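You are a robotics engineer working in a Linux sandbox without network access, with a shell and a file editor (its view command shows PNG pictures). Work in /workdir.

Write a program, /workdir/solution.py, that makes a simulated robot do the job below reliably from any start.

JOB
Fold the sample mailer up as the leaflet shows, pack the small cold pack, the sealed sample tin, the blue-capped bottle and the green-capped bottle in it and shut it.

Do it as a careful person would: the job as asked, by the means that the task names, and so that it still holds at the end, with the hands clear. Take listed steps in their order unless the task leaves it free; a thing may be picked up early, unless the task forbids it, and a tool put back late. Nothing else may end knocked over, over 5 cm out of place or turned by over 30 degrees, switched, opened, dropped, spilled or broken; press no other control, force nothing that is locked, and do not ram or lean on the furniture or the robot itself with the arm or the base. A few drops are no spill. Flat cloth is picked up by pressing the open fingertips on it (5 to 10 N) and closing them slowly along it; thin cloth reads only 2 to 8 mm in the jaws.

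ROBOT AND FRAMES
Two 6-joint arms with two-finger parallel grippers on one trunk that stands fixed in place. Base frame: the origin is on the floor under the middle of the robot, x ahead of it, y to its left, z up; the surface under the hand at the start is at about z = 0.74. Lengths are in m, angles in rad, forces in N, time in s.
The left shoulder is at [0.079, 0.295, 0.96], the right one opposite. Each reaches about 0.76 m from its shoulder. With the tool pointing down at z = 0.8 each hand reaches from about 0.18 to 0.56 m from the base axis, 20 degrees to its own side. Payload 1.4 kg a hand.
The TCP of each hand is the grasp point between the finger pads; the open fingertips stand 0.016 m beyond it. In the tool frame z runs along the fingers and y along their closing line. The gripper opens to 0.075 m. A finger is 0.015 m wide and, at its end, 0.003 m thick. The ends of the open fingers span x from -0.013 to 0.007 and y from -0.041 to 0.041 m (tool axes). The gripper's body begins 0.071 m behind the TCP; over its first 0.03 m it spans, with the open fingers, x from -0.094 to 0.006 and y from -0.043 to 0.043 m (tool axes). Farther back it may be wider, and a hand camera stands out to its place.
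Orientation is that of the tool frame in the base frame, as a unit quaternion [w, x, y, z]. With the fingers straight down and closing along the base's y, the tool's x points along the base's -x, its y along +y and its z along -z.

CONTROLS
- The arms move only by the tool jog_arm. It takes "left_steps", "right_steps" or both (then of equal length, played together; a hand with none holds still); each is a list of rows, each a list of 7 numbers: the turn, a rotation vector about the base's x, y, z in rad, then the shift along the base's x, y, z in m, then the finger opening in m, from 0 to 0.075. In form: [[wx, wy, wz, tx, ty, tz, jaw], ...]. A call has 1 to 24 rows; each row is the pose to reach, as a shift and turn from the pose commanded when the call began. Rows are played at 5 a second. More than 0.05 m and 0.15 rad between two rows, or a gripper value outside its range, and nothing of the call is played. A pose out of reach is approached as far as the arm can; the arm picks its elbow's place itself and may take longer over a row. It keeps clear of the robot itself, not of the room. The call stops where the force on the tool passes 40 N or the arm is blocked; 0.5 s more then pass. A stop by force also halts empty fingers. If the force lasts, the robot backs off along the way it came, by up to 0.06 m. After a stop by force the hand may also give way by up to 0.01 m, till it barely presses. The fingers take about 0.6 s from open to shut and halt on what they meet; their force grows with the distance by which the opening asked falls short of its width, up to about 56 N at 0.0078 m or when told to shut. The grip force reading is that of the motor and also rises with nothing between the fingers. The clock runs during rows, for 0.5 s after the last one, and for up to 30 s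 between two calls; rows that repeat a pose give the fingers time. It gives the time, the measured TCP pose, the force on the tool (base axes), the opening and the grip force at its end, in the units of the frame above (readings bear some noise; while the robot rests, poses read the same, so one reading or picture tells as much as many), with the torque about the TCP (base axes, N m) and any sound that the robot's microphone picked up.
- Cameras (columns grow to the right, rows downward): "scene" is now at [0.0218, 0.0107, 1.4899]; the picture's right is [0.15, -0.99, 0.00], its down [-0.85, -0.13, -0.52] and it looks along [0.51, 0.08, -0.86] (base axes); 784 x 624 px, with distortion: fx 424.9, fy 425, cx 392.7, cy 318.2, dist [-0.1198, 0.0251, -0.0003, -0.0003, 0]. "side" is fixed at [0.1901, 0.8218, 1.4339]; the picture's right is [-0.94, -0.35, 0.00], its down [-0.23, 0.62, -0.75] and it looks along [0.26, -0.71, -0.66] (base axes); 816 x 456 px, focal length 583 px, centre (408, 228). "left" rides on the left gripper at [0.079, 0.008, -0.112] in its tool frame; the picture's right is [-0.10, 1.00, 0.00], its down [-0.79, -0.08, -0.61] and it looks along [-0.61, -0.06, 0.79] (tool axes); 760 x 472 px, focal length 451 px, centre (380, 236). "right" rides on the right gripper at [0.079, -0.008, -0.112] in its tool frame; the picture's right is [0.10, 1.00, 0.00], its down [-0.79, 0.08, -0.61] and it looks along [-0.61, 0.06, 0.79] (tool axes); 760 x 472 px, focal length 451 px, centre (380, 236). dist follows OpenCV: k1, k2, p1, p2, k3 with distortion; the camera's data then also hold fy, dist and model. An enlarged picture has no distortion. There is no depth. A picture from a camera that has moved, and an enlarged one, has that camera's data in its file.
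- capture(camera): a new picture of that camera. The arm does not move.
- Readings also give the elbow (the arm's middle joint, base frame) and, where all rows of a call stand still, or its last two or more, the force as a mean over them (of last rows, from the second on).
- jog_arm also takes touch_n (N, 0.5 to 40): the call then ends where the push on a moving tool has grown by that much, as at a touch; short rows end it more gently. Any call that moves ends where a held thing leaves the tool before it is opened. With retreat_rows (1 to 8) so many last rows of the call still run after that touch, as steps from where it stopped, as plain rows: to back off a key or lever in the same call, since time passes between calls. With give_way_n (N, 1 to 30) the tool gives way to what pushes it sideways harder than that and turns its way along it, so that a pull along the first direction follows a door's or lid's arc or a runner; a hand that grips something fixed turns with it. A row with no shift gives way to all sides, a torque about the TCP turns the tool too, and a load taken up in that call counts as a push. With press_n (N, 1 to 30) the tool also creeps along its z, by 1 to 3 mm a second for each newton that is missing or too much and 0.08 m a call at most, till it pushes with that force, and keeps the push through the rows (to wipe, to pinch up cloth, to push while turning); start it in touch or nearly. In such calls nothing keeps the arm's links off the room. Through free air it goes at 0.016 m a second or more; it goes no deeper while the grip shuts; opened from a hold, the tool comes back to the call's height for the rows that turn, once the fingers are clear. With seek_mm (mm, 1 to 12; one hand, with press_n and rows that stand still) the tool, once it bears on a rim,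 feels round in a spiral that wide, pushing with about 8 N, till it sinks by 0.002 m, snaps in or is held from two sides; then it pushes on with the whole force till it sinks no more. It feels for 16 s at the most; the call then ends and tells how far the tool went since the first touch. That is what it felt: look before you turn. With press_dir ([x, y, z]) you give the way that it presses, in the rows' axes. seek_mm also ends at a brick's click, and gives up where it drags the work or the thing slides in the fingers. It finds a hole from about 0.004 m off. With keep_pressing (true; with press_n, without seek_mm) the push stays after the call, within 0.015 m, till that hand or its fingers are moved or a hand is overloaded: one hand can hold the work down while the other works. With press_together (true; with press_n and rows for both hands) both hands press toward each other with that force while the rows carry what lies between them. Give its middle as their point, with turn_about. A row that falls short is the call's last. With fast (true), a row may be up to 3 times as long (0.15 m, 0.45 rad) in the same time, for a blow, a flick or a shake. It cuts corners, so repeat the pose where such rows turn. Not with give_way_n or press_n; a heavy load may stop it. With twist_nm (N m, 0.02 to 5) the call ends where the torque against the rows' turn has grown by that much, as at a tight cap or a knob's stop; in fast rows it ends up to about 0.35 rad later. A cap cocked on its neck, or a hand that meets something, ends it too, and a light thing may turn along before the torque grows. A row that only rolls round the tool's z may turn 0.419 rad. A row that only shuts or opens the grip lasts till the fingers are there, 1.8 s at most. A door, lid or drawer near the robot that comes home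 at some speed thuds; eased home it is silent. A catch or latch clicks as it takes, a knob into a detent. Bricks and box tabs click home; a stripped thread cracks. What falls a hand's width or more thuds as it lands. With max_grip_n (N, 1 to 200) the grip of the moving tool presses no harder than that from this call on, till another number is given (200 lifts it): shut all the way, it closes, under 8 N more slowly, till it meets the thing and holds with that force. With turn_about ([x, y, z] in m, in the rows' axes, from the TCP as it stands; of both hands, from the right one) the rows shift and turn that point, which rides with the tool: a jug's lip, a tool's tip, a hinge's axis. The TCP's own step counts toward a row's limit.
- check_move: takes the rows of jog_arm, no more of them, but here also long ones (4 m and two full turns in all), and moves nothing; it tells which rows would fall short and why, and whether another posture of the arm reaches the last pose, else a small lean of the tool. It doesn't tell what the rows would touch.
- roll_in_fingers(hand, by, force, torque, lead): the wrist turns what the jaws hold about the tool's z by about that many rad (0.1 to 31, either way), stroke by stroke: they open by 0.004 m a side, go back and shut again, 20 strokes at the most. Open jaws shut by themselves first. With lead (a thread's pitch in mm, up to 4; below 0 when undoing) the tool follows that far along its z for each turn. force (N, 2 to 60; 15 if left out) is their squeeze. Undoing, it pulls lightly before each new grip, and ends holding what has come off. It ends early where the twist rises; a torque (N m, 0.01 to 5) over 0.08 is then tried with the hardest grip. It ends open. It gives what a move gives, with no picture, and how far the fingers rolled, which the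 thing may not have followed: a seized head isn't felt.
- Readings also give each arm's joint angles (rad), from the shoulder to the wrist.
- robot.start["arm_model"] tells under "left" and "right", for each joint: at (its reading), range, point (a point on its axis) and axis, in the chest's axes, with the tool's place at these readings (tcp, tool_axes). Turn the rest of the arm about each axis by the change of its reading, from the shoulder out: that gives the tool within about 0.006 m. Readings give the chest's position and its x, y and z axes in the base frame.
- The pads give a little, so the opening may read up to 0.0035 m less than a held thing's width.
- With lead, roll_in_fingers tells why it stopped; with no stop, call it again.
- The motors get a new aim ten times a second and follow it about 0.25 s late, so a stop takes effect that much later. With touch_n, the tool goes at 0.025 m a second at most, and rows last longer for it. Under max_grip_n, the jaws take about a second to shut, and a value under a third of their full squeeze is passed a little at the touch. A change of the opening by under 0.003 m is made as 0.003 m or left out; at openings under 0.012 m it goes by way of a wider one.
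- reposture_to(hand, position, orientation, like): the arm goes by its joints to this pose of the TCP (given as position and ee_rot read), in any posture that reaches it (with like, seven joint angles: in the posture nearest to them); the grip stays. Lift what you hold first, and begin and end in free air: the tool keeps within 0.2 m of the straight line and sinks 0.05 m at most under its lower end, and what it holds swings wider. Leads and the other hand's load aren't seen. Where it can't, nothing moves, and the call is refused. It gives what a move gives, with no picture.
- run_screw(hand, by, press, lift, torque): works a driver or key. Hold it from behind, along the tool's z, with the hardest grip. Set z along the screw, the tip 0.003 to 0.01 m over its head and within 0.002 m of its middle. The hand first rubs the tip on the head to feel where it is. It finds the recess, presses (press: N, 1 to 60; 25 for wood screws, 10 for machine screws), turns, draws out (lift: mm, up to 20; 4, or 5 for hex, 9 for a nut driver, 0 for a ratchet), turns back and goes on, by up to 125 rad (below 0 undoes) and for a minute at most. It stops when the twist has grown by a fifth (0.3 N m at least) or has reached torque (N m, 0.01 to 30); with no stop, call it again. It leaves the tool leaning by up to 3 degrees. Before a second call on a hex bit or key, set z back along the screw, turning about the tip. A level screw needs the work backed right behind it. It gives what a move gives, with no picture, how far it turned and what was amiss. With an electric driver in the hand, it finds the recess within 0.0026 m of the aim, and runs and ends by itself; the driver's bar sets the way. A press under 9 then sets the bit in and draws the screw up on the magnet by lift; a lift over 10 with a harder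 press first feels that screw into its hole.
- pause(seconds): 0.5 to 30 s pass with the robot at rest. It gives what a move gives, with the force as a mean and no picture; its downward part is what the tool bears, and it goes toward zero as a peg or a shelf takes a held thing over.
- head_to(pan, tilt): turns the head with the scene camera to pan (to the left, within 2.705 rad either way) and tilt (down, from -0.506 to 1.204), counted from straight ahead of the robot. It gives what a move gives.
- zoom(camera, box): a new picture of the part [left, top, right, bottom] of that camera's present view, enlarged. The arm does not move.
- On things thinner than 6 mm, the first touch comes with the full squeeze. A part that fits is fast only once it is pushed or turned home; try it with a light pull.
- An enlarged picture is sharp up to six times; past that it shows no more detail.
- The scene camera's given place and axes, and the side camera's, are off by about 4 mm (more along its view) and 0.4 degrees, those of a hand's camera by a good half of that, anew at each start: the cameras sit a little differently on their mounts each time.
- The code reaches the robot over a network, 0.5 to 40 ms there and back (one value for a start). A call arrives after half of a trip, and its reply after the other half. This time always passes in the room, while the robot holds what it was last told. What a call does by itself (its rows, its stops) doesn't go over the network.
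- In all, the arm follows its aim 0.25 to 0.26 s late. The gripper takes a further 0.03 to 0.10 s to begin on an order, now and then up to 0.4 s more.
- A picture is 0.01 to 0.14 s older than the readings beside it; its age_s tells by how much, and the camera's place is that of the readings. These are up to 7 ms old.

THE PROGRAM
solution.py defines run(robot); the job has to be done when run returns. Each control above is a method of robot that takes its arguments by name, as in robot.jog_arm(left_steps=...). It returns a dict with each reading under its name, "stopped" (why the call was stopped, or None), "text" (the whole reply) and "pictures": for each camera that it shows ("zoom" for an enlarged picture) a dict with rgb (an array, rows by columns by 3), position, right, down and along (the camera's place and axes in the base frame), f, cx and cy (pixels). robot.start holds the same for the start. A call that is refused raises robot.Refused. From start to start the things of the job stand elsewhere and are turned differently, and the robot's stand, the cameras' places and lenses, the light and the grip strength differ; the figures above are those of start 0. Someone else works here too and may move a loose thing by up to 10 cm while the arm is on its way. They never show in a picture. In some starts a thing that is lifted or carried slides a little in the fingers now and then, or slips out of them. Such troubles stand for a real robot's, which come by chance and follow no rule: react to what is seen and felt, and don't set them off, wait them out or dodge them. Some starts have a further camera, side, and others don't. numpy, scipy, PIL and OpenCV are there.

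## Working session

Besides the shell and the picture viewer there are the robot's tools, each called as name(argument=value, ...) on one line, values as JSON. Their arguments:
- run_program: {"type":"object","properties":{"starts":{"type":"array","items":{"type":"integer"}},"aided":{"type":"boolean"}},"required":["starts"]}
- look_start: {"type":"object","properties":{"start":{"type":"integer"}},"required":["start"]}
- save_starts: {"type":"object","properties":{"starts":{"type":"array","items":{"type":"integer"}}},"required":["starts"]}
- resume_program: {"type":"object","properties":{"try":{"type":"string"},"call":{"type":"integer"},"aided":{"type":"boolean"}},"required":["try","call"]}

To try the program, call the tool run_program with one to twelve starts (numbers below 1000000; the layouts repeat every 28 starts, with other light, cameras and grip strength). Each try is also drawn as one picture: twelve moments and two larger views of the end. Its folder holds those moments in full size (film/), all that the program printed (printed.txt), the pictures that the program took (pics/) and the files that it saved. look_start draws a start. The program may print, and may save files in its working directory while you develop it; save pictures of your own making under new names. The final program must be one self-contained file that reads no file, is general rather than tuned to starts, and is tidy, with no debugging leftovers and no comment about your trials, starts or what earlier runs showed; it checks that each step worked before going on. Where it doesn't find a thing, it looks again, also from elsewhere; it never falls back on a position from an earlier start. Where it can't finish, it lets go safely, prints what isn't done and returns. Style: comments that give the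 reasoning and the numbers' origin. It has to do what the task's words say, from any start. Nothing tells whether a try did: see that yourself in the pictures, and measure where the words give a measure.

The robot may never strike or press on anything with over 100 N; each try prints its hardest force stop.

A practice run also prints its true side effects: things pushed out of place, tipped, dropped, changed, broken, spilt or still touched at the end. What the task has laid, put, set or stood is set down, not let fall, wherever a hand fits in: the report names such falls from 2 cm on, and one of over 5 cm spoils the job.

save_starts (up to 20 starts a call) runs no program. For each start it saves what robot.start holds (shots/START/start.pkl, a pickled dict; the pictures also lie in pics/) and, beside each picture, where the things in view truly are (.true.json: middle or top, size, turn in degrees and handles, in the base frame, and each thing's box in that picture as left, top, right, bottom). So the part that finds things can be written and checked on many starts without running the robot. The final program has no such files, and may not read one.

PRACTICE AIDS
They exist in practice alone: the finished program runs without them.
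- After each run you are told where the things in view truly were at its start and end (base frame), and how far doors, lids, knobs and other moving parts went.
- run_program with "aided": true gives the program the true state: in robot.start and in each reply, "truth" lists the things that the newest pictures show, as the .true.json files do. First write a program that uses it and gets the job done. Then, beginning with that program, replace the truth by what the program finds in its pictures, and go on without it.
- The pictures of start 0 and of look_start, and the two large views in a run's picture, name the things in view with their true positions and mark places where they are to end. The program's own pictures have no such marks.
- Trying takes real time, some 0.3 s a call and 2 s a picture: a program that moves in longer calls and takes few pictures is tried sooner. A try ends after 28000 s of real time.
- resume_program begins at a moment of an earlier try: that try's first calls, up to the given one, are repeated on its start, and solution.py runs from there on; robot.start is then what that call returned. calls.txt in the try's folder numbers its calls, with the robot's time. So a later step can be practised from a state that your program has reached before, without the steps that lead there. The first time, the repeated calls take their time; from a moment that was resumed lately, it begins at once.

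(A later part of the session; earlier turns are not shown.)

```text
truly, parts that move: sample mailer left front ear turns from 90 (shut) to 0 (open) degrees: -0 at the start, -75.4 to 143.5 on the way, 89.5 at the end; sample mailer left outer wall turns from 90 (shut) to 0 (open) degrees: -0 at the start, -0.6 to 90.4 on the way, 89.6 at the end; sample mailer left wall top turns from 90 (shut) to 0 (open) degrees: 0 at the start, -0.1 to 97.6 on the way, 89.3 at the end; sample mailer left inner wall turns from 90 (shut) to 0 (open) degrees: 0 at the start, -0.1 to 111.3 on the way, 90 at the end; sample mailer front wall turns from 90 (shut) to 0 (open) degrees: 0 at the start, 0 to 160.2 on the way, 89.3 at the end; sample mailer left back ear turns from 90 (shut) to 0 (open) degrees: 0 at the start, -38.3 to 150.7 on the way, 89.5 at the end; sample mailer right front ear turns from 90 (shut) to 0 (open) degrees: -0 at the start, -75.4 to 145.1 on the way, 89.5 at the end; sample mailer back wall turns from 90 (shut) to 0 (open) degrees: -0 at the start, -0.1 to 149.5 on the way, 91 at the end
The mailer is folded, packed and shut.

start 503: the program ran to its end; ended at 1288 s after 686 calls; force stops 0; side effects: none; picture: runs/088_start503/film.png
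truly, at the start (base frame, m): sample mailer middle [0.387, 0.093, 0.741], turned -110.0 degrees; small cold pack middle [0.476, -0.283, 0.749], turned -136.0 degrees; sample mailer inside top [0.391, 0.092, 0.743], turned -110.0 degrees; sealed sample tin middle [0.516, -0.162, 0.751], turned -83.0 degrees; blue-capped bottle middle [0.299, 0.391, 0.753], turned -121.0 degrees; green-capped bottle middle [0.304, 0.295, 0.753], turned -117.0 degrees; sample mailer right inner wall middle [0.316, -0.102, 0.741], turned to 0.0 degrees (shut 90.0, open 0.0); sample mailer right wall top middle [0.328, -0.069, 0.741], turned to 0.0 degrees (shut 90.0, open 0.0); sample mailer right outer wall middle [0.341, -0.035, 0.741], turned to -0.0 degrees (shut 90.0, open 0.0); sample mailer right back ear middle [0.425, -0.052, 0.741], turned to 0.0 degrees (shut 90.0, open 0.0); sample mailer left front ear middle [0.349, 0.238, 0.741], turned to -0.0 degrees (shut 90.0, open 0.0); sample mailer right front ear middle [0.265, 0.005, 0.741], turned to -0.0 degrees (shut 90.0, open 0.0); sample mailer left wall top middle [0.445, 0.254, 0.741], turned to 0.0 degrees (shut 90.0, open 0.0); sample mailer left outer wall middle [0.433, 0.221, 0.741], turned to -0.0 degrees (shut 90.0, open 0.0); sample mailer left inner wall middle [0.457, 0.288, 0.741], turned to 0.0 degrees (shut 90.0, open 0.0); sample mailer right lid wing middle [0.509, -0.075, 0.741], turned to 0.0 degrees (shut 90.0, open 0.0)
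truly, at the end (base frame, m): sample mailer middle [0.418, -0.002, 0.741], turned -88.0 degrees; small cold pack middle [0.419, -0.029, 0.752], turned -180.0 degrees; sample mailer inside top [0.422, -0.002, 0.743], turned -88.0 degrees; blue-capped bottle middle [0.428, -0.07, 0.756], turned 180.0 degrees; green-capped bottle middle [0.416, 0.066, 0.756], turned -179.0 degrees; sample mailer right wall top middle [0.421, -0.102, 0.807], turned to 90.0 degrees (shut 90.0, open 0.0); sample mailer left wall top middle [0.414, 0.098, 0.806], turned to 90.5 degrees (shut 90.0, open 0.0); sample mailer right front ear middle [0.391, -0.103, 0.773], turned to 89.5 degrees (shut 90.0, open 0.0); sample mailer left front ear middle [0.384, 0.097, 0.773], turned to 89.5 degrees (shut 90.0, open 0.0); sample mailer right outer wall middle [0.421, -0.105, 0.774], turned to 89.6 degrees (shut 90.0, open 0.0); sample mailer left outer wall middle [0.414, 0.102, 0.774], turned to 89.6 degrees (shut 90.0, open 0.0); sample mailer right inner wall middle [0.421, -0.098, 0.775], turned to 89.4 degrees (shut 90.0, open 0.0); sample mailer left inner wall middle [0.414, 0.094, 0.774], turned to 88.8 degrees (shut 90.0, open 0.0); sample mailer right lid wing middle [0.422, -0.094, 0.78], turned to 89.1 degrees (shut 90.0, open 0.0); sample mailer left lid wing middle [0.416, 0.09, 0.78], turned to 89.1 degrees (shut 90.0, open 0.0)
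truly, parts that move: sample mailer right inner wall turns from 90 (shut) to 0 (open) degrees: 0 at the start, -0.1 to 110.9 on the way, 89.4 at the end; sample mailer right wall top turns from 90 (shut) to 0 (open) degrees: 0 at the start, 0 to 99.5 on the way, 90 at the end; sample mailer right outer wall turns from 90 (shut) to 0 (open) degrees: -0 at the start, -0.1 to 90.4 on the way, 89.6 at the end; sample mailer right back ear turns from 90 (shut) to 0 (open) degrees: 0 at the start, -72.8 to 148.4 on the way, 89.5 at the end; sample mailer left front ear turns from 90 (shut) to 0 (open) degrees: -0 at the start, -75.2 to 142.5 on the way, 89.5 at the end; sample mailer right front ear turns from 90 (shut) to 0 (open) degrees: -0 at the start, -75.2 to 147 on the way, 89.5 at the end; sample mailer left wall top turns from 90 (shut) to 0 (open) degrees: 0 at the start, -0.1 to 99 on the way, 90.5 at the end; sample mailer left outer wall turns from 90 (shut) to 0 (open) degrees: -0 at the start, -0.1 to 90.4 on the way, 89.6 at the end
The mailer is folded, packed and shut.

start 504: the program ran to its end; ended at 1197 s after 646 calls; force stops 0; side effects: none; picture: runs/088_start504/film.png
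truly, at the start (base frame, m): sample mailer middle [0.434, 0.024, 0.741], turned -102.0 degrees; small cold pack middle [0.553, -0.292, 0.749], turned -42.0 degrees; sample mailer inside top [0.438, 0.023, 0.743], turned -102.0 degrees; sealed sample tin middle [0.346, -0.294, 0.751], turned 144.0 degrees; blue-capped bottle middle [0.389, 0.423, 0.753], turned -12.0 degrees; green-capped bottle middle [0.626, 0.329, 0.753], turned -111.0 degrees; sample mailer left front ear middle [0.377, 0.163, 0.741], turned to -0.0 degrees (shut 90.0, open 0.0); sample mailer left outer wall middle [0.463, 0.157, 0.741], turned to -0.0 degrees (shut 90.0, open 0.0); sample mailer left wall top middle [0.47, 0.192, 0.741], turned to 0.0 degrees (shut 90.0, open 0.0); sample mailer front wall middle [0.35, 0.042, 0.741], turned to 0.0 degrees (shut 90.0, open 0.0); sample mailer left inner wall middle [0.478, 0.226, 0.741], turned to 0.0 degrees (shut 90.0, open 0.0); sample mailer right front ear middle [0.324, -0.079, 0.741], turned to -0.0 degrees (shut 90.0, open 0.0); sample mailer right wall top middle [0.397, -0.144, 0.741], turned to 0.0 degrees (shut 90.0, open 0.0); sample mailer right inner wall middle [0.39, -0.179, 0.741], turned to 0.0 degrees (shut 90.0, open 0.0); sample mailer right outer wall middle [0.405, -0.109, 0.741], turned to -0.0 degrees (shut 90.0, open 0.0); sample mailer left back ear middle [0.543, 0.127, 0.741], turned to 0.0 degrees (shut 90.0, open 0.0)
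truly, at the end (base frame, m): sample mailer middle [0.437, 0.002, 0.741], turned -91.0 degrees; small cold pack middle [0.445, -0.023, 0.752], turned -1.0 degrees; sample mailer inside top [0.441, 0.002, 0.743], turned -91.0 degrees; sealed sample tin middle [0.449, 0.027, 0.754], turned 140.0 degrees; blue-capped bottle middle [0.445, -0.066, 0.756], turned -1.0 degrees; green-capped bottle middle [0.448, 0.072, 0.756], turned 179.0 degrees; sample mailer right wall top middle [0.435, -0.098, 0.807], turned to 89.6 degrees (shut 90.0, open 0.0); sample mailer right front ear middle [0.405, -0.098, 0.773], turned to 89.5 degrees (shut 90.0, open 0.0); sample mailer left wall top middle [0.439, 0.102, 0.807], turned to 90.2 degrees (shut 90.0, open 0.0); sample mailer right outer wall middle [0.435, -0.102, 0.774], turned to 89.6 degrees (shut 90.0, open 0.0); sample mailer left front ear middle [0.408, 0.103, 0.773], turned to 89.5 degrees (shut 90.0, open 0.0); sample mailer right inner wall middle [0.435, -0.094, 0.775], turned to 89.8 degrees (shut 90.0, open 0.0); sample mailer right lid wing middle [0.437, -0.09, 0.78], turned to 90.1 degrees (shut 90.0, open 0.0); sample mailer left outer wall middle [0.439, 0.105, 0.774], turned to 89.6 degrees (shut 90.0, open 0.0)
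truly, parts that move: sample mailer left front ear turns from 90 (shut) to 0 (open) degrees: -0 at the start, -74.6 to 143.3 on the way, 89.5 at the end; sample mailer left outer wall turns from 90 (shut) to 0 (open) degrees: -0 at the start, -0.6 to 90.4 on the way, 89.6 at the end; sample mailer left wall top turns from 90 (shut) to 0 (open) degrees: 0 at the start, 0 to 99.1 on the way, 90.2 at the end; sample mailer front wall turns from 90 (shut) to 0 (open) degrees: 0 at the start, 0 to 160 on the way, 89.4 at the end; sample mailer left inner wall turns from 90 (shut) to 0 (open) degrees: 0 at the start, 0 to 107.8 on the way, 89.1 at the end; sample mailer right front ear turns from 90 (shut) to 0 (open) degrees: -0 at the start, -74.6 to 147.2 on the way, 89.5 at the end; sample mailer right wall top turns from 90 (shut) to 0 (open) degrees: 0 at the start, 0 to 99.3 on the way, 89.6 at the end; sample mailer right inner wall turns from 90 (shut) to 0 (open) degrees: 0 at the start, -0.1 to 108.3 on the way, 89.8 at the end
The mailer is folded, packed and shut.

start 505: the program ran to its end; ended at 1276 s after 673 calls; force stops 0; side effects: none; picture: runs/088_start505/film.png
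truly, at the start (base frame, m): sample mailer middle [0.455, -0.02, 0.741], turned -78.0 degrees; small cold pack middle [0.636, -0.244, 0.749], turned -15.0 degrees; sample mailer inside top [0.459, -0.019, 0.743], turned -78.0 degrees; sealed sample tin middle [0.388, -0.308, 0.751], turned 74.0 degrees; blue-capped bottle middle [0.596, 0.249, 0.753], turned -27.0 degrees; green-capped bottle middle [0.435, 0.284, 0.753], turned 93.0 degrees; sample mailer right front ear middle [0.397, -0.158, 0.741], turned to -0.0 degrees (shut 90.0, open 0.0); sample mailer right outer wall middle [0.483, -0.153, 0.741], turned to -0.0 degrees (shut 90.0, open 0.0); sample mailer right wall top middle [0.49, -0.188, 0.741], turned to 0.0 degrees (shut 90.0, open 0.0); sample mailer front wall middle [0.37, -0.037, 0.741], turned to 0.0 degrees (shut 90.0, open 0.0); sample mailer right inner wall middle [0.498, -0.222, 0.741], turned to 0.0 degrees (shut 90.0, open 0.0); sample mailer right back ear middle [0.564, -0.123, 0.741], turned to 0.0 degrees (shut 90.0, open 0.0); sample mailer back wall middle [0.54, -0.002, 0.741], turned to -0.0 degrees (shut 90.0, open 0.0); sample mailer left front ear middle [0.346, 0.084, 0.741], turned to -0.0 degrees (shut 90.0, open 0.0); sample mailer left outer wall middle [0.427, 0.113, 0.741], turned to -0.0 degrees (shut 90.0, open 0.0); sample mailer right lid wing middle [0.647, -0.098, 0.741], turned to 0.0 degrees (shut 90.0, open 0.0)
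truly, at the end (base frame, m): sample mailer middle [0.426, -0.006, 0.741], turned -87.0 degrees; small cold pack middle [0.436, -0.034, 0.752], turned 1.0 degrees; sample mailer inside top [0.43, -0.006, 0.743], turned -87.0 degrees; sealed sample tin middle [0.433, 0.016, 0.754], turned 73.0 degrees; blue-capped bottle middle [0.432, -0.073, 0.756], turned 2.0 degrees; green-capped bottle middle [0.429, 0.063, 0.756], turned -177.0 degrees; sample mailer left wall top middle [0.422, 0.094, 0.807], turned to 89.8 degrees (shut 90.0, open 0.0); sample mailer right wall top middle [0.431, -0.106, 0.807], turned to 90.3 degrees (shut 90.0, open 0.0); sample mailer left front ear middle [0.392, 0.092, 0.773], turned to 89.5 degrees (shut 90.0, open 0.0); sample mailer right front ear middle [0.401, -0.108, 0.773], turned to 89.5 degrees (shut 90.0, open 0.0); sample mailer left outer wall middle [0.422, 0.097, 0.774], turned to 89.6 degrees (shut 90.0, open 0.0); sample mailer right outer wall middle [0.431, -0.11, 0.774], turned to 89.6 degrees (shut 90.0, open 0.0); sample mailer left inner wall middle [0.422, 0.09, 0.775], turned to 89.6 degrees (shut 90.0, open 0.0); sample mailer left lid wing middle [0.424, 0.086, 0.78], turned to 89.1 degrees (shut 90.0, open 0.0)
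truly, parts that move: sample mailer right front ear turns from 90 (shut) to 0 (open) degrees: -0 at the start, -69.9 to 143.1 on the way, 89.5 at the end; sample mailer right outer wall turns from 90 (shut) to 0 (open) degrees: -0 at the start, -0 to 90.4 on the way, 89.6 at the end; sample mailer right wall top turns from 90 (shut) to 0 (open) degrees: 0 at the start, 0 to 99.4 on the way, 90.3 at the end; sample mailer front wall turns from 90 (shut) to 0 (open) degrees: 0 at the start, 0 to 158.5 on the way, 89.4 at the end; sample mailer right inner wall turns from 90 (shut) to 0 (open) degrees: 0 at the start, -0.1 to 108.4 on the way, 89.1 at the end; sample mailer right back ear turns from 90 (shut) to 0 (open) degrees: 0 at the start, -73.8 to 147.1 on the way, 89.5 at the end; sample mailer back wall turns from 90 (shut) to 0 (open) degrees: -0 at the start, -0.2 to 159.8 on the way, 91 at the end; sample mailer left front ear turns from 90 (shut) to 0 (open) degrees: -0 at the start, -69.9 to 145.3 on the way, 89.5 at the end
The mailer is folded, packed and shut.

start 506: the program ran to its end; ended at 1214 s after 649 calls; force stops 0; side effects: none; picture: runs/088_start506/film.png
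truly, at the start (base frame, m): sample mailer middle [0.458, -0.065, 0.741], turned -96.0 degrees; small cold pack middle [0.618, -0.412, 0.749], turned 100.0 degrees; sample mailer inside top [0.462, -0.065, 0.743], turned -96.0 degrees; sealed sample tin middle [0.406, -0.503, 0.751], turned 153.0 degrees; blue-capped bottle middle [0.686, 0.111, 0.753], turned -26.0 degrees; green-capped bottle middle [0.55, 0.234, 0.753], turned 36.0 degrees; sample mailer left inner wall middle [0.48, 0.141, 0.741], turned to 0.0 degrees (shut 90.0, open 0.0); sample mailer left wall top middle [0.476, 0.106, 0.741], turned to 0.0 degrees (shut 90.0, open 0.0); sample mailer right inner wall middle [0.436, -0.271, 0.741], turned to 0.0 degrees (shut 90.0, open 0.0); sample mailer left front ear middle [0.386, 0.067, 0.741], turned to -0.0 degrees (shut 90.0, open 0.0)
truly, at the end (base frame, m): sample mailer middle [0.433, -0.003, 0.741], turned -89.0 degrees; small cold pack middle [0.441, -0.029, 0.752], turned 179.0 degrees; sample mailer inside top [0.437, -0.003, 0.743], turned -89.0 degrees; sealed sample tin middle [0.44, 0.024, 0.754], turned -177.0 degrees; blue-capped bottle middle [0.439, -0.069, 0.756], turned 2.0 degrees; green-capped bottle middle [0.446, 0.064, 0.756], turned 1.0 degrees; sample mailer left wall top middle [0.43, 0.098, 0.807], turned to 90.1 degrees (shut 90.0, open 0.0); sample mailer right wall top middle [0.435, -0.103, 0.806], turned to 90.6 degrees (shut 90.0, open 0.0); sample mailer left front ear middle [0.4, 0.097, 0.773], turned to 89.5 degrees (shut 90.0, open 0.0); sample mailer right front ear middle [0.405, -0.103, 0.773], turned to 89.5 degrees (shut 90.0, open 0.0); sample mailer left outer wall middle [0.43, 0.101, 0.774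], turned to 89.6 degrees (shut 90.0, open 0.0); sample mailer right outer wall middle [0.435, -0.106, 0.774], turned to 89.6 degrees (shut 90.0, open 0.0); sample mailer left inner wall middle [0.43, 0.094, 0.775], turned to 89.3 degrees (shut 90.0, open 0.0)
truly, parts that move: sample mailer left inner wall turns from 90 (shut) to 0 (open) degrees: 0 at the start, 0 to 108.1 on the way, 89.3 at the end; sample mailer left wall top turns from 90 (shut) to 0 (open) degrees: 0 at the start, 0 to 98.1 on the way, 90.1 at the end; sample mailer right inner wall turns from 90 (shut) to 0 (open) degrees: 0 at the start, -0.1 to 106.4 on the way, 88.8 at the end; sample mailer left front ear turns from 90 (shut) to 0 (open) degrees: -0 at the start, -74.1 to 145 on the way, 89.5 at the end; sample mailer right wall top turns from 90 (shut) to 0 (open) degrees: 0 at the start, 0 to 99.3 on the way, 90.6 at the end; sample mailer right front ear turns from 90 (shut) to 0 (open) degrees: -0 at the start, -74.1 to 144.7 on the way, 89.5 at the end; sample mailer right outer wall turns from 90 (shut) to 0 (open) degrees: -0 at the start, -0 to 90.4 on the way, 89.6 at the end; sample mailer right back ear turns from 90 (shut) to 0 (open) degrees: 0 at the start, -50 to 144.5 on the way, 89.5 at the end
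The mailer is folded, packed and shut.

start 507: the program ran to its end; ended at 1185 s after 643 calls; force stops 0; side effects: none; picture: runs/088_start507/film.png
truly, at the start (base frame, m): sample mailer middle [0.414, 0.078, 0.741], turned -87.0 degrees; small cold pack middle [0.52, -0.295, 0.749], turned -70.0 degrees; sample mailer inside top [0.418, 0.078, 0.743], turned -87.0 degrees; sealed sample tin middle [0.582, -0.113, 0.751], turned 90.0 degrees; blue-capped bottle middle [0.514, 0.33, 0.753], turned -19.0 degrees; green-capped bottle middle [0.553, 0.468, 0.753], turned -53.0 degrees; sample mailer right front ear middle [0.334, -0.05, 0.741], turned to -0.0 degrees (shut 90.0, open 0.0); sample mailer right wall top middle [0.422, -0.094, 0.741], turned to 0.0 degrees (shut 90.0, open 0.0); sample mailer right inner wall middle [0.423, -0.129, 0.741], turned to 0.0 degrees (shut 90.0, open 0.0); sample mailer right outer wall middle [0.42, -0.058, 0.741], turned to -0.0 degrees (shut 90.0, open 0.0); sample mailer front wall middle [0.328, 0.074, 0.741], turned to 0.0 degrees (shut 90.0, open 0.0); sample mailer right back ear middle [0.505, -0.042, 0.741], turned to 0.0 degrees (shut 90.0, open 0.0); sample mailer back wall middle [0.501, 0.082, 0.741], turned to -0.0 degrees (shut 90.0, open 0.0); sample mailer right lid wing middle [0.59, -0.03, 0.741], turned to 0.0 degrees (shut 90.0, open 0.0); sample mailer left front ear middle [0.324, 0.198, 0.741], turned to -0.0 degrees (shut 90.0, open 0.0); sample mailer left inner wall middle [0.405, 0.285, 0.741], turned to 0.0 degrees (shut 90.0, open 0.0)
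truly, at the end (base frame, m): sample mailer middle [0.425, -0.002, 0.741], turned -89.0 degrees; small cold pack middle [0.433, -0.031, 0.752], turned 0.0 degrees; sample mailer inside top [0.429, -0.002, 0.743], turned -89.0 degrees; sealed sample tin middle [0.436, 0.02, 0.754], turned 68.0 degrees; blue-capped bottle middle [0.431, -0.069, 0.756], turned 1.0 degrees; green-capped bottle middle [0.429, 0.066, 0.756], turned 1.0 degrees; sample mailer right wall top middle [0.426, -0.102, 0.806], turned to 90.6 degrees (shut 90.0, open 0.0); sample mailer right front ear middle [0.395, -0.103, 0.773], turned to 89.5 degrees (shut 90.0, open 0.0); sample mailer left wall top middle [0.424, 0.098, 0.807], turned to 90.3 degrees (shut 90.0, open 0.0); sample mailer right outer wall middle [0.426, -0.106, 0.774], turned to 89.6 degrees (shut 90.0, open 0.0); sample mailer right inner wall middle [0.426, -0.099, 0.774], turned to 88.8 degrees (shut 90.0, open 0.0); sample mailer left front ear middle [0.393, 0.098, 0.773], turned to 89.5 degrees (shut 90.0, open 0.0); sample mailer right lid wing middle [0.427, -0.094, 0.78], turned to 90.5 degrees (shut 90.0, open 0.0); sample mailer left outer wall middle [0.424, 0.101, 0.774], turned to 89.6 degrees (shut 90.0, open 0.0); sample mailer right back ear middle [0.455, -0.102, 0.772], turned to 89.5 degrees (shut 90.0, open 0.0)
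truly, parts that move: sample mailer right front ear turns from 90 (shut) to 0 (open) degrees: -0 at the start, -74.4 to 147.6 on the way, 89.5 at the end; sample mailer right wall top turns from 90 (shut) to 0 (open) degrees: 0 at the start, 0 to 99.3 on the way, 90.6 at the end; sample mailer right inner wall turns from 90 (shut) to 0 (open) degrees: 0 at the start, -0.1 to 106.6 on the way, 88.8 at the end; sample mailer right outer wall turns from 90 (shut) to 0 (open) degrees: -0 at the start, -0 to 90.4 on the way, 89.6 at the end; sample mailer front wall turns from 90 (shut) to 0 (open) degrees: 0 at the start, 0 to 159.9 on the way, 89.4 at the end; sample mailer right back ear turns from 90 (shut) to 0 (open) degrees: 0 at the start, -73.2 to 145.9 on the way, 89.5 at the end; sample mailer back wall turns from 90 (shut) to 0 (open) degrees: -0 at the start, -0.1 to 159.5 on the way, 91 at the end; sample mailer right lid wing turns from 90 (shut) to 0 (open) degrees: 0 at the start, -8.5 to 157.9 on the way, 90.5 at the end
The mailer is folded, packed and shut.

start 508: the program ran to its end; ended at 1298 s after 704 calls; force stops 0; side effects: none; picture: runs/088_start508/film.png
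truly, at the start (base frame, m): sample mailer middle [0.411, 0.038, 0.741], turned -105.0 degrees; small cold pack middle [0.328, -0.245, 0.749], turned 120.0 degrees; sample mailer inside top [0.415, 0.037, 0.743], turned -105.0 degrees; sealed sample tin middle [0.479, -0.227, 0.751], turned -23.0 degrees; blue-capped bottle middle [0.46, 0.405, 0.753], turned -158.0 degrees; green-capped bottle middle [0.351, 0.288, 0.753], turned -63.0 degrees; sample mailer right front ear middle [0.297, -0.059, 0.741], turned to -0.0 degrees (shut 90.0, open 0.0); sample mailer right outer wall middle [0.376, -0.093, 0.741], turned to -0.0 degrees (shut 90.0, open 0.0); sample mailer right wall top middle [0.366, -0.128, 0.741], turned to 0.0 degrees (shut 90.0, open 0.0); sample mailer front wall middle [0.328, 0.061, 0.741], turned to 0.0 degrees (shut 90.0, open 0.0); sample mailer right inner wall middle [0.357, -0.162, 0.741], turned to 0.0 degrees (shut 90.0, open 0.0); sample mailer left front ear middle [0.362, 0.18, 0.741], turned to -0.0 degrees (shut 90.0, open 0.0); sample mailer right back ear middle [0.461, -0.103, 0.741], turned to 0.0 degrees (shut 90.0, open 0.0); sample mailer left outer wall middle [0.447, 0.17, 0.741], turned to -0.0 degrees (shut 90.0, open 0.0); sample mailer left wall top middle [0.456, 0.204, 0.741], turned to 0.0 degrees (shut 90.0, open 0.0); sample mailer left inner wall middle [0.466, 0.238, 0.741], turned to 0.0 degrees (shut 90.0, open 0.0)
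truly, at the end (base frame, m): sample mailer middle [0.426, -0.007, 0.741], turned -87.0 degrees; small cold pack middle [0.435, -0.029, 0.752], turned 180.0 degrees; sample mailer inside top [0.43, -0.006, 0.743], turned -87.0 degrees; sealed sample tin middle [0.44, 0.022, 0.754], turned -30.0 degrees; blue-capped bottle middle [0.439, -0.072, 0.756], turned -179.0 degrees; green-capped bottle middle [0.433, 0.062, 0.756], turned 5.0 degrees; sample mailer right wall top middle [0.431, -0.107, 0.807], turned to 90.1 degrees (shut 90.0, open 0.0); sample mailer right front ear middle [0.401, -0.108, 0.773], turned to 89.5 degrees (shut 90.0, open 0.0); sample mailer left wall top middle [0.421, 0.093, 0.807], turned to 89.3 degrees (shut 90.0, open 0.0); sample mailer right outer wall middle [0.431, -0.11, 0.774], turned to 89.6 degrees (shut 90.0, open 0.0); sample mailer right inner wall middle [0.431, -0.103, 0.775], turned to 89.2 degrees (shut 90.0, open 0.0); sample mailer left front ear middle [0.391, 0.092, 0.773], turned to 89.5 degrees (shut 90.0, open 0.0); sample mailer right lid wing middle [0.432, -0.099, 0.78], turned to 89.5 degrees (shut 90.0, open 0.0); sample mailer left outer wall middle [0.421, 0.097, 0.774], turned to 89.6 degrees (shut 90.0, open 0.0)
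truly, parts that move: sample mailer right front ear turns from 90 (shut) to 0 (open) degrees: -0 at the start, -74.5 to 144.4 on the way, 89.5 at the end; sample mailer right outer wall turns from 90 (shut) to 0 (open) degrees: -0 at the start, -0 to 90.4 on the way, 89.6 at the end; sample mailer right wall top turns from 90 (shut) to 0 (open) degrees: 0 at the start, 0 to 99.6 on the way, 90.1 at the end; sample mailer front wall turns from 90 (shut) to 0 (open) degrees: 0 at the start, 0 to 160 on the way, 89.3 at the end; sample mailer right inner wall turns from 90 (shut) to 0 (open) degrees: 0 at the start, -0.1 to 106.7 on the way, 89.2 at the end; sample mailer left front ear turns from 90 (shut) to 0 (open) degrees: -0 at the start, -74.5 to 144.8 on the way, 89.5 at the end; sample mailer right back ear turns from 90 (shut) to 0 (open) degrees: 0 at the start, -40.2 to 146.1 on the way, 89.5 at the end; sample mailer left outer wall turns from 90 (shut) to 0 (open) degrees: -0 at the start, -0.7 to 90.4 on the way, 89.6 at the end
The mailer is folded, packed and shut.

start 509: the program ran to its end; ended at 1208 s after 651 calls; force stops 0; side effects: none; picture: runs/088_start509/film.png
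truly, at the start (base frame, m): sample mailer middle [0.471, -0.084, 0.741], turned -91.0 degrees; small cold pack middle [0.427, -0.475, 0.749], turned 127.0 degrees; sample mailer inside top [0.475, -0.084, 0.743], turned -91.0 degrees; sealed sample tin middle [0.484, -0.379, 0.751], turned 7.0 degrees; blue-capped bottle middle [0.413, 0.295, 0.753], turned -6.0 degrees; green-capped bottle middle [0.597, 0.267, 0.753], turned -142.0 degrees; sample mailer right front ear middle [0.383, -0.205, 0.741], turned to -0.0 degrees (shut 90.0, open 0.0); sample mailer right outer wall middle [0.468, -0.219, 0.741], turned to -0.0 degrees (shut 90.0, open 0.0); sample mailer right wall top middle [0.467, -0.255, 0.741], turned to 0.0 degrees (shut 90.0, open 0.0); sample mailer front wall middle [0.385, -0.081, 0.741], turned to 0.0 degrees (shut 90.0, open 0.0); sample mailer right inner wall middle [0.466, -0.291, 0.741], turned to 0.0 degrees (shut 90.0, open 0.0); sample mailer left front ear middle [0.389, 0.042, 0.741], turned to -0.0 degrees (shut 90.0, open 0.0); sample mailer left wall top middle [0.475, 0.088, 0.741], turned to 0.0 degrees (shut 90.0, open 0.0); sample mailer right back ear middle [0.553, -0.209, 0.741], turned to 0.0 degrees (shut 90.0, open 0.0); sample mailer left outer wall middle [0.474, 0.052, 0.741], turned to -0.0 degrees (shut 90.0, open 0.0); sample mailer left inner wall middle [0.476, 0.124, 0.741], turned to 0.0 degrees (shut 90.0, open 0.0)
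truly, at the end (base frame, m): sample mailer middle [0.437, 0.004, 0.741], turned -90.0 degrees; small cold pack middle [0.44, -0.023, 0.752], turned -178.0 degrees; sample mailer inside top [0.441, 0.004, 0.743], turned -90.0 degrees; blue-capped bottle middle [0.444, -0.063, 0.756], turned 0.0 degrees; green-capped bottle middle [0.443, 0.074, 0.756], turned 180.0 degrees; sample mailer right wall top middle [0.437, -0.096, 0.807], turned to 90.1 degrees (shut 90.0, open 0.0); sample mailer left wall top middle [0.437, 0.104, 0.806], turned to 90.6 degrees (shut 90.0, open 0.0); sample mailer right front ear middle [0.406, -0.096, 0.773], turned to 89.5 degrees (shut 90.0, open 0.0); sample mailer left front ear middle [0.406, 0.104, 0.773], turned to 89.5 degrees (shut 90.0, open 0.0); sample mailer right outer wall middle [0.437, -0.099, 0.774], turned to 89.6 degrees (shut 90.0, open 0.0); sample mailer left outer wall middle [0.437, 0.108, 0.774], turned to 89.6 degrees (shut 90.0, open 0.0); sample mailer right inner wall middle [0.437, -0.092, 0.775], turned to 89.3 degrees (shut 90.0, open 0.0); sample mailer right lid wing middle [0.438, -0.088, 0.78], turned to 89.4 degrees (shut 90.0, open 0.0)
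truly, parts that move: sample mailer right front ear turns from 90 (shut) to 0 (open) degrees: -0 at the start, -75.9 to 143.2 on the way, 89.5 at the end; sample mailer right outer wall turns from 90 (shut) to 0 (open) degrees: -0 at the start, -0 to 90.4 on the way, 89.6 at the end; sample mailer right wall top turns from 90 (shut) to 0 (open) degrees: 0 at the start, 0 to 99.4 on the way, 90.1 at the end; sample mailer front wall turns from 90 (shut) to 0 (open) degrees: 0 at the start, 0 to 160.4 on the way, 89.4 at the end; sample mailer right inner wall turns from 90 (shut) to 0 (open) degrees: 0 at the start, -0.1 to 107.7 on the way, 89.3 at the end; sample mailer left front ear turns from 90 (shut) to 0 (open) degrees: -0 at the start, -75.9 to 145.2 on the way, 89.5 at the end; sample mailer left wall top turns from 90 (shut) to 0 (open) degrees: 0 at the start, -0.1 to 99.2 on the way, 90.6 at the end; sample mailer right back ear turns from 90 (shut) to 0 (open) degrees: 0 at the start, -67 to 143 on the way, 89.5 at the end
The mailer is folded, packed and shut.

start 510: the program ran to its end; ended at 1316 s after 765 calls; force stops 0; side effects: none; picture: runs/088_start510/film.png
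truly, at the start (base frame, m): sample mailer middle [0.485, -0.007, 0.741], turned 90.0 degrees; small cold pack middle [0.334, -0.455, 0.749], turned 20.0 degrees; sample mailer inside top [0.481, -0.007, 0.743], turned 90.0 degrees; sealed sample tin middle [0.367, -0.276, 0.751], turned 4.0 degrees; blue-capped bottle middle [0.342, 0.286, 0.753], turned 143.0 degrees; green-capped bottle middle [0.276, 0.156, 0.753], turned -105.0 degrees; sample mailer left back ear middle [0.401, -0.131, 0.741], turned to 0.0 degrees (shut 90.0, open 0.0); sample mailer left lid wing middle [0.315, -0.124, 0.741], turned to 0.0 degrees (shut 90.0, open 0.0); sample mailer left wall top middle [0.487, -0.178, 0.741], turned to 0.0 degrees (shut 90.0, open 0.0); sample mailer left outer wall middle [0.486, -0.143, 0.741], turned to -0.0 degrees (shut 90.0, open 0.0); sample mailer left inner wall middle [0.487, -0.214, 0.741], turned to 0.0 degrees (shut 90.0, open 0.0); sample mailer right lid wing middle [0.313, 0.108, 0.741], turned to 0.0 degrees (shut 90.0, open 0.0); sample mailer tuck flap middle [0.233, -0.009, 0.741], turned to -0.0 degrees (shut 90.0, open 0.0); sample mailer lid middle [0.314, -0.008, 0.741], turned to -0.0 degrees (shut 90.0, open 0.0); sample mailer back wall middle [0.399, -0.007, 0.741], turned to -0.0 degrees (shut 90.0, open 0.0); sample mailer right back ear middle [0.399, 0.117, 0.741], turned to 0.0 degrees (shut 90.0, open 0.0)
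truly, at the end (base frame, m): sample mailer middle [0.433, -0.212, 0.741], turned -97.0 degrees; small cold pack middle [0.433, -0.229, 0.752], turned -8.0 degrees; sample mailer inside top [0.437, -0.213, 0.743], turned -97.0 degrees; sealed sample tin middle [0.445, -0.171, 0.754], turned -7.0 degrees; blue-capped bottle middle [0.51, 0.159, 0.753], turned 146.0 degrees; green-capped bottle middle [0.579, 0.379, 0.753], turned 9.0 degrees; sample mailer right wall top middle [0.421, -0.312, 0.806], turned to 90.8 degrees (shut 90.0, open 0.0); sample mailer right lid wing middle [0.492, -0.336, 0.856], turned to -0.9 degrees (shut 90.0, open 0.0); sample mailer right front ear middle [0.391, -0.308, 0.773], turned to 89.5 degrees (shut 90.0, open 0.0); sample mailer right outer wall middle [0.421, -0.315, 0.774], turned to 89.6 degrees (shut 90.0, open 0.0); sample mailer right inner wall middle [0.421, -0.308, 0.774], turned to 88.6 degrees (shut 90.0, open 0.0); sample mailer right back ear middle [0.451, -0.315, 0.773], turned to 89.5 degrees (shut 90.0, open 0.0); sample mailer tuck flap middle [0.524, -0.223, 0.934], turned to 17.8 degrees (shut 90.0, open 0.0); sample mailer front wall middle [0.379, -0.206, 0.774], turned to 89.4 degrees (shut 90.0, open 0.0); sample mailer lid middle [0.505, -0.221, 0.856], turned to -20.1 degrees (shut 90.0, open 0.0); sample mailer back wall middle [0.487, -0.219, 0.774], turned to 89.7 degrees (shut 90.0, open 0.0)
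truly, parts that move: sample mailer left back ear turns from 90 (shut) to 0 (open) degrees: 0 at the start, -76.1 to 147.9 on the way, 89.5 at the end; sample mailer left lid wing turns from 90 (shut) to 0 (open) degrees: 0 at the start, 0 to 0.4 on the way, 0.3 at the end; sample mailer left wall top turns from 90 (shut) to 0 (open) degrees: 0 at the start, 0 to 98.9 on the way, 89.4 at the end; sample mailer left outer wall turns from 90 (shut) to 0 (open) degrees: -0 at the start, -0.1 to 90.4 on the way, 89.6 at the end; sample mailer left inner wall turns from 90 (shut) to 0 (open) degrees: 0 at the start, -0.1 to 106.3 on the way, 90 at the end; sample mailer right lid wing turns from 90 (shut) to 0 (open) degrees: 0 at the start, -6.9 to 0.5 on the way, -0.9 at the end; sample mailer tuck flap turns from 90 (shut) to 0 (open) degrees: -0 at the start, -0 to 21.7 on the way, 17.8 at the end; sample mailer lid turns from 90 (shut) to 0 (open) degrees: -0 at the start, -45.7 to 11.4 on the way, -20.1 at the end
Stopped, because the blue-capped bottle is not packed. Not done: pack the blue-capped bottle; pack the green-capped bottle; bend the flap; bend the left wing; bend the right wing; shut the lid.

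start 511: the program ran to its end; ended at 1262 s after 676 calls; force stops 0; side effects: none; picture: runs/088_start511/film.png
truly, at the start (base frame, m): sample mailer middle [0.428, -0.019, 0.741], turned -92.0 degrees; small cold pack middle [0.541, -0.385, 0.749], turned -165.0 degrees; sample mailer inside top [0.432, -0.019, 0.743], turned -92.0 degrees; sealed sample tin middle [0.587, -0.238, 0.751], turned 45.0 degrees; blue-capped bottle middle [0.308, 0.208, 0.753], turned -66.0 degrees; green-capped bottle middle [0.409, 0.379, 0.753], turned -124.0 degrees; sample mailer right front ear middle [0.338, -0.139, 0.741], turned to -0.0 degrees (shut 90.0, open 0.0); sample mailer right wall top middle [0.421, -0.191, 0.741], turned to 0.0 degrees (shut 90.0, open 0.0); sample mailer right outer wall middle [0.423, -0.155, 0.741], turned to -0.0 degrees (shut 90.0, open 0.0); sample mailer right inner wall middle [0.42, -0.226, 0.741], turned to 0.0 degrees (shut 90.0, open 0.0); sample mailer left front ear middle [0.348, 0.108, 0.741], turned to -0.0 degrees (shut 90.0, open 0.0); sample mailer left outer wall middle [0.433, 0.117, 0.741], turned to -0.0 degrees (shut 90.0, open 0.0); sample mailer front wall middle [0.342, -0.016, 0.741], turned to 0.0 degrees (shut 90.0, open 0.0); sample mailer right back ear middle [0.508, -0.146, 0.741], turned to 0.0 degrees (shut 90.0, open 0.0); sample mailer left wall top middle [0.435, 0.153, 0.741], turned to 0.0 degrees (shut 90.0, open 0.0); sample mailer left inner wall middle [0.436, 0.188, 0.741], turned to 0.0 degrees (shut 90.0, open 0.0)
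truly, at the end (base frame, m): sample mailer middle [0.441, 0.005, 0.741], turned -89.0 degrees; small cold pack middle [0.449, -0.019, 0.752], turned -178.0 degrees; sample mailer inside top [0.445, 0.005, 0.743], turned -89.0 degrees; sealed sample tin middle [0.449, 0.031, 0.754], turned 43.0 degrees; blue-capped bottle middle [0.446, -0.062, 0.756], turned 1.0 degrees; green-capped bottle middle [0.449, 0.075, 0.756], turned -179.0 degrees; sample mailer left wall top middle [0.438, 0.105, 0.807], turned to 89.2 degrees (shut 90.0, open 0.0); sample mailer right wall top middle [0.443, -0.095, 0.807], turned to 89.9 degrees (shut 90.0, open 0.0); sample mailer left front ear middle [0.408, 0.105, 0.773], turned to 89.5 degrees (shut 90.0, open 0.0); sample mailer right front ear middle [0.412, -0.096, 0.773], turned to 89.5 degrees (shut 90.0, open 0.0); sample mailer left outer wall middle [0.438, 0.109, 0.774], turned to 89.6 degrees (shut 90.0, open 0.0); sample mailer right outer wall middle [0.443, -0.098, 0.774], turned to 89.6 degrees (shut 90.0, open 0.0); sample mailer left inner wall middle [0.438, 0.102, 0.775], turned to 90.2 degrees (shut 90.0, open 0.0)
truly, parts that move: sample mailer right front ear turns from 90 (shut) to 0 (open) degrees: -0 at the start, -74.3 to 145.3 on the way, 89.5 at the end; sample mailer right wall top turns from 90 (shut) to 0 (open) degrees: 0 at the start, 0 to 99 on the way, 89.9 at the end; sample mailer right outer wall turns from 90 (shut) to 0 (open) degrees: -0 at the start, -0 to 90.4 on the way, 89.6 at the end; sample mailer right inner wall turns from 90 (shut) to 0 (open) degrees: 0 at the start, -0.1 to 108.6 on the way, 89.5 at the end; sample mailer left front ear turns from 90 (shut) to 0 (open) degrees: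 -0 at the start, -74.3 to 146.1 on the way, 89.5 at the end; sample mailer left outer wall turns from 90 (shut) to 0 (open) degrees: -0 at the start, -0.5 to 90.4 on the way, 89.6 at the end; sample mailer front wall turns from 90 (shut) to 0 (open) degrees: 0 at the start, 0 to 159.9 on the way, 89.4 at the end; sample mailer right back ear turns from 90 (shut) to 0 (open) degrees: 0 at the start, -50.1 to 146 on the way, 89.5 at the end
The mailer is folded, packed and shut.
```

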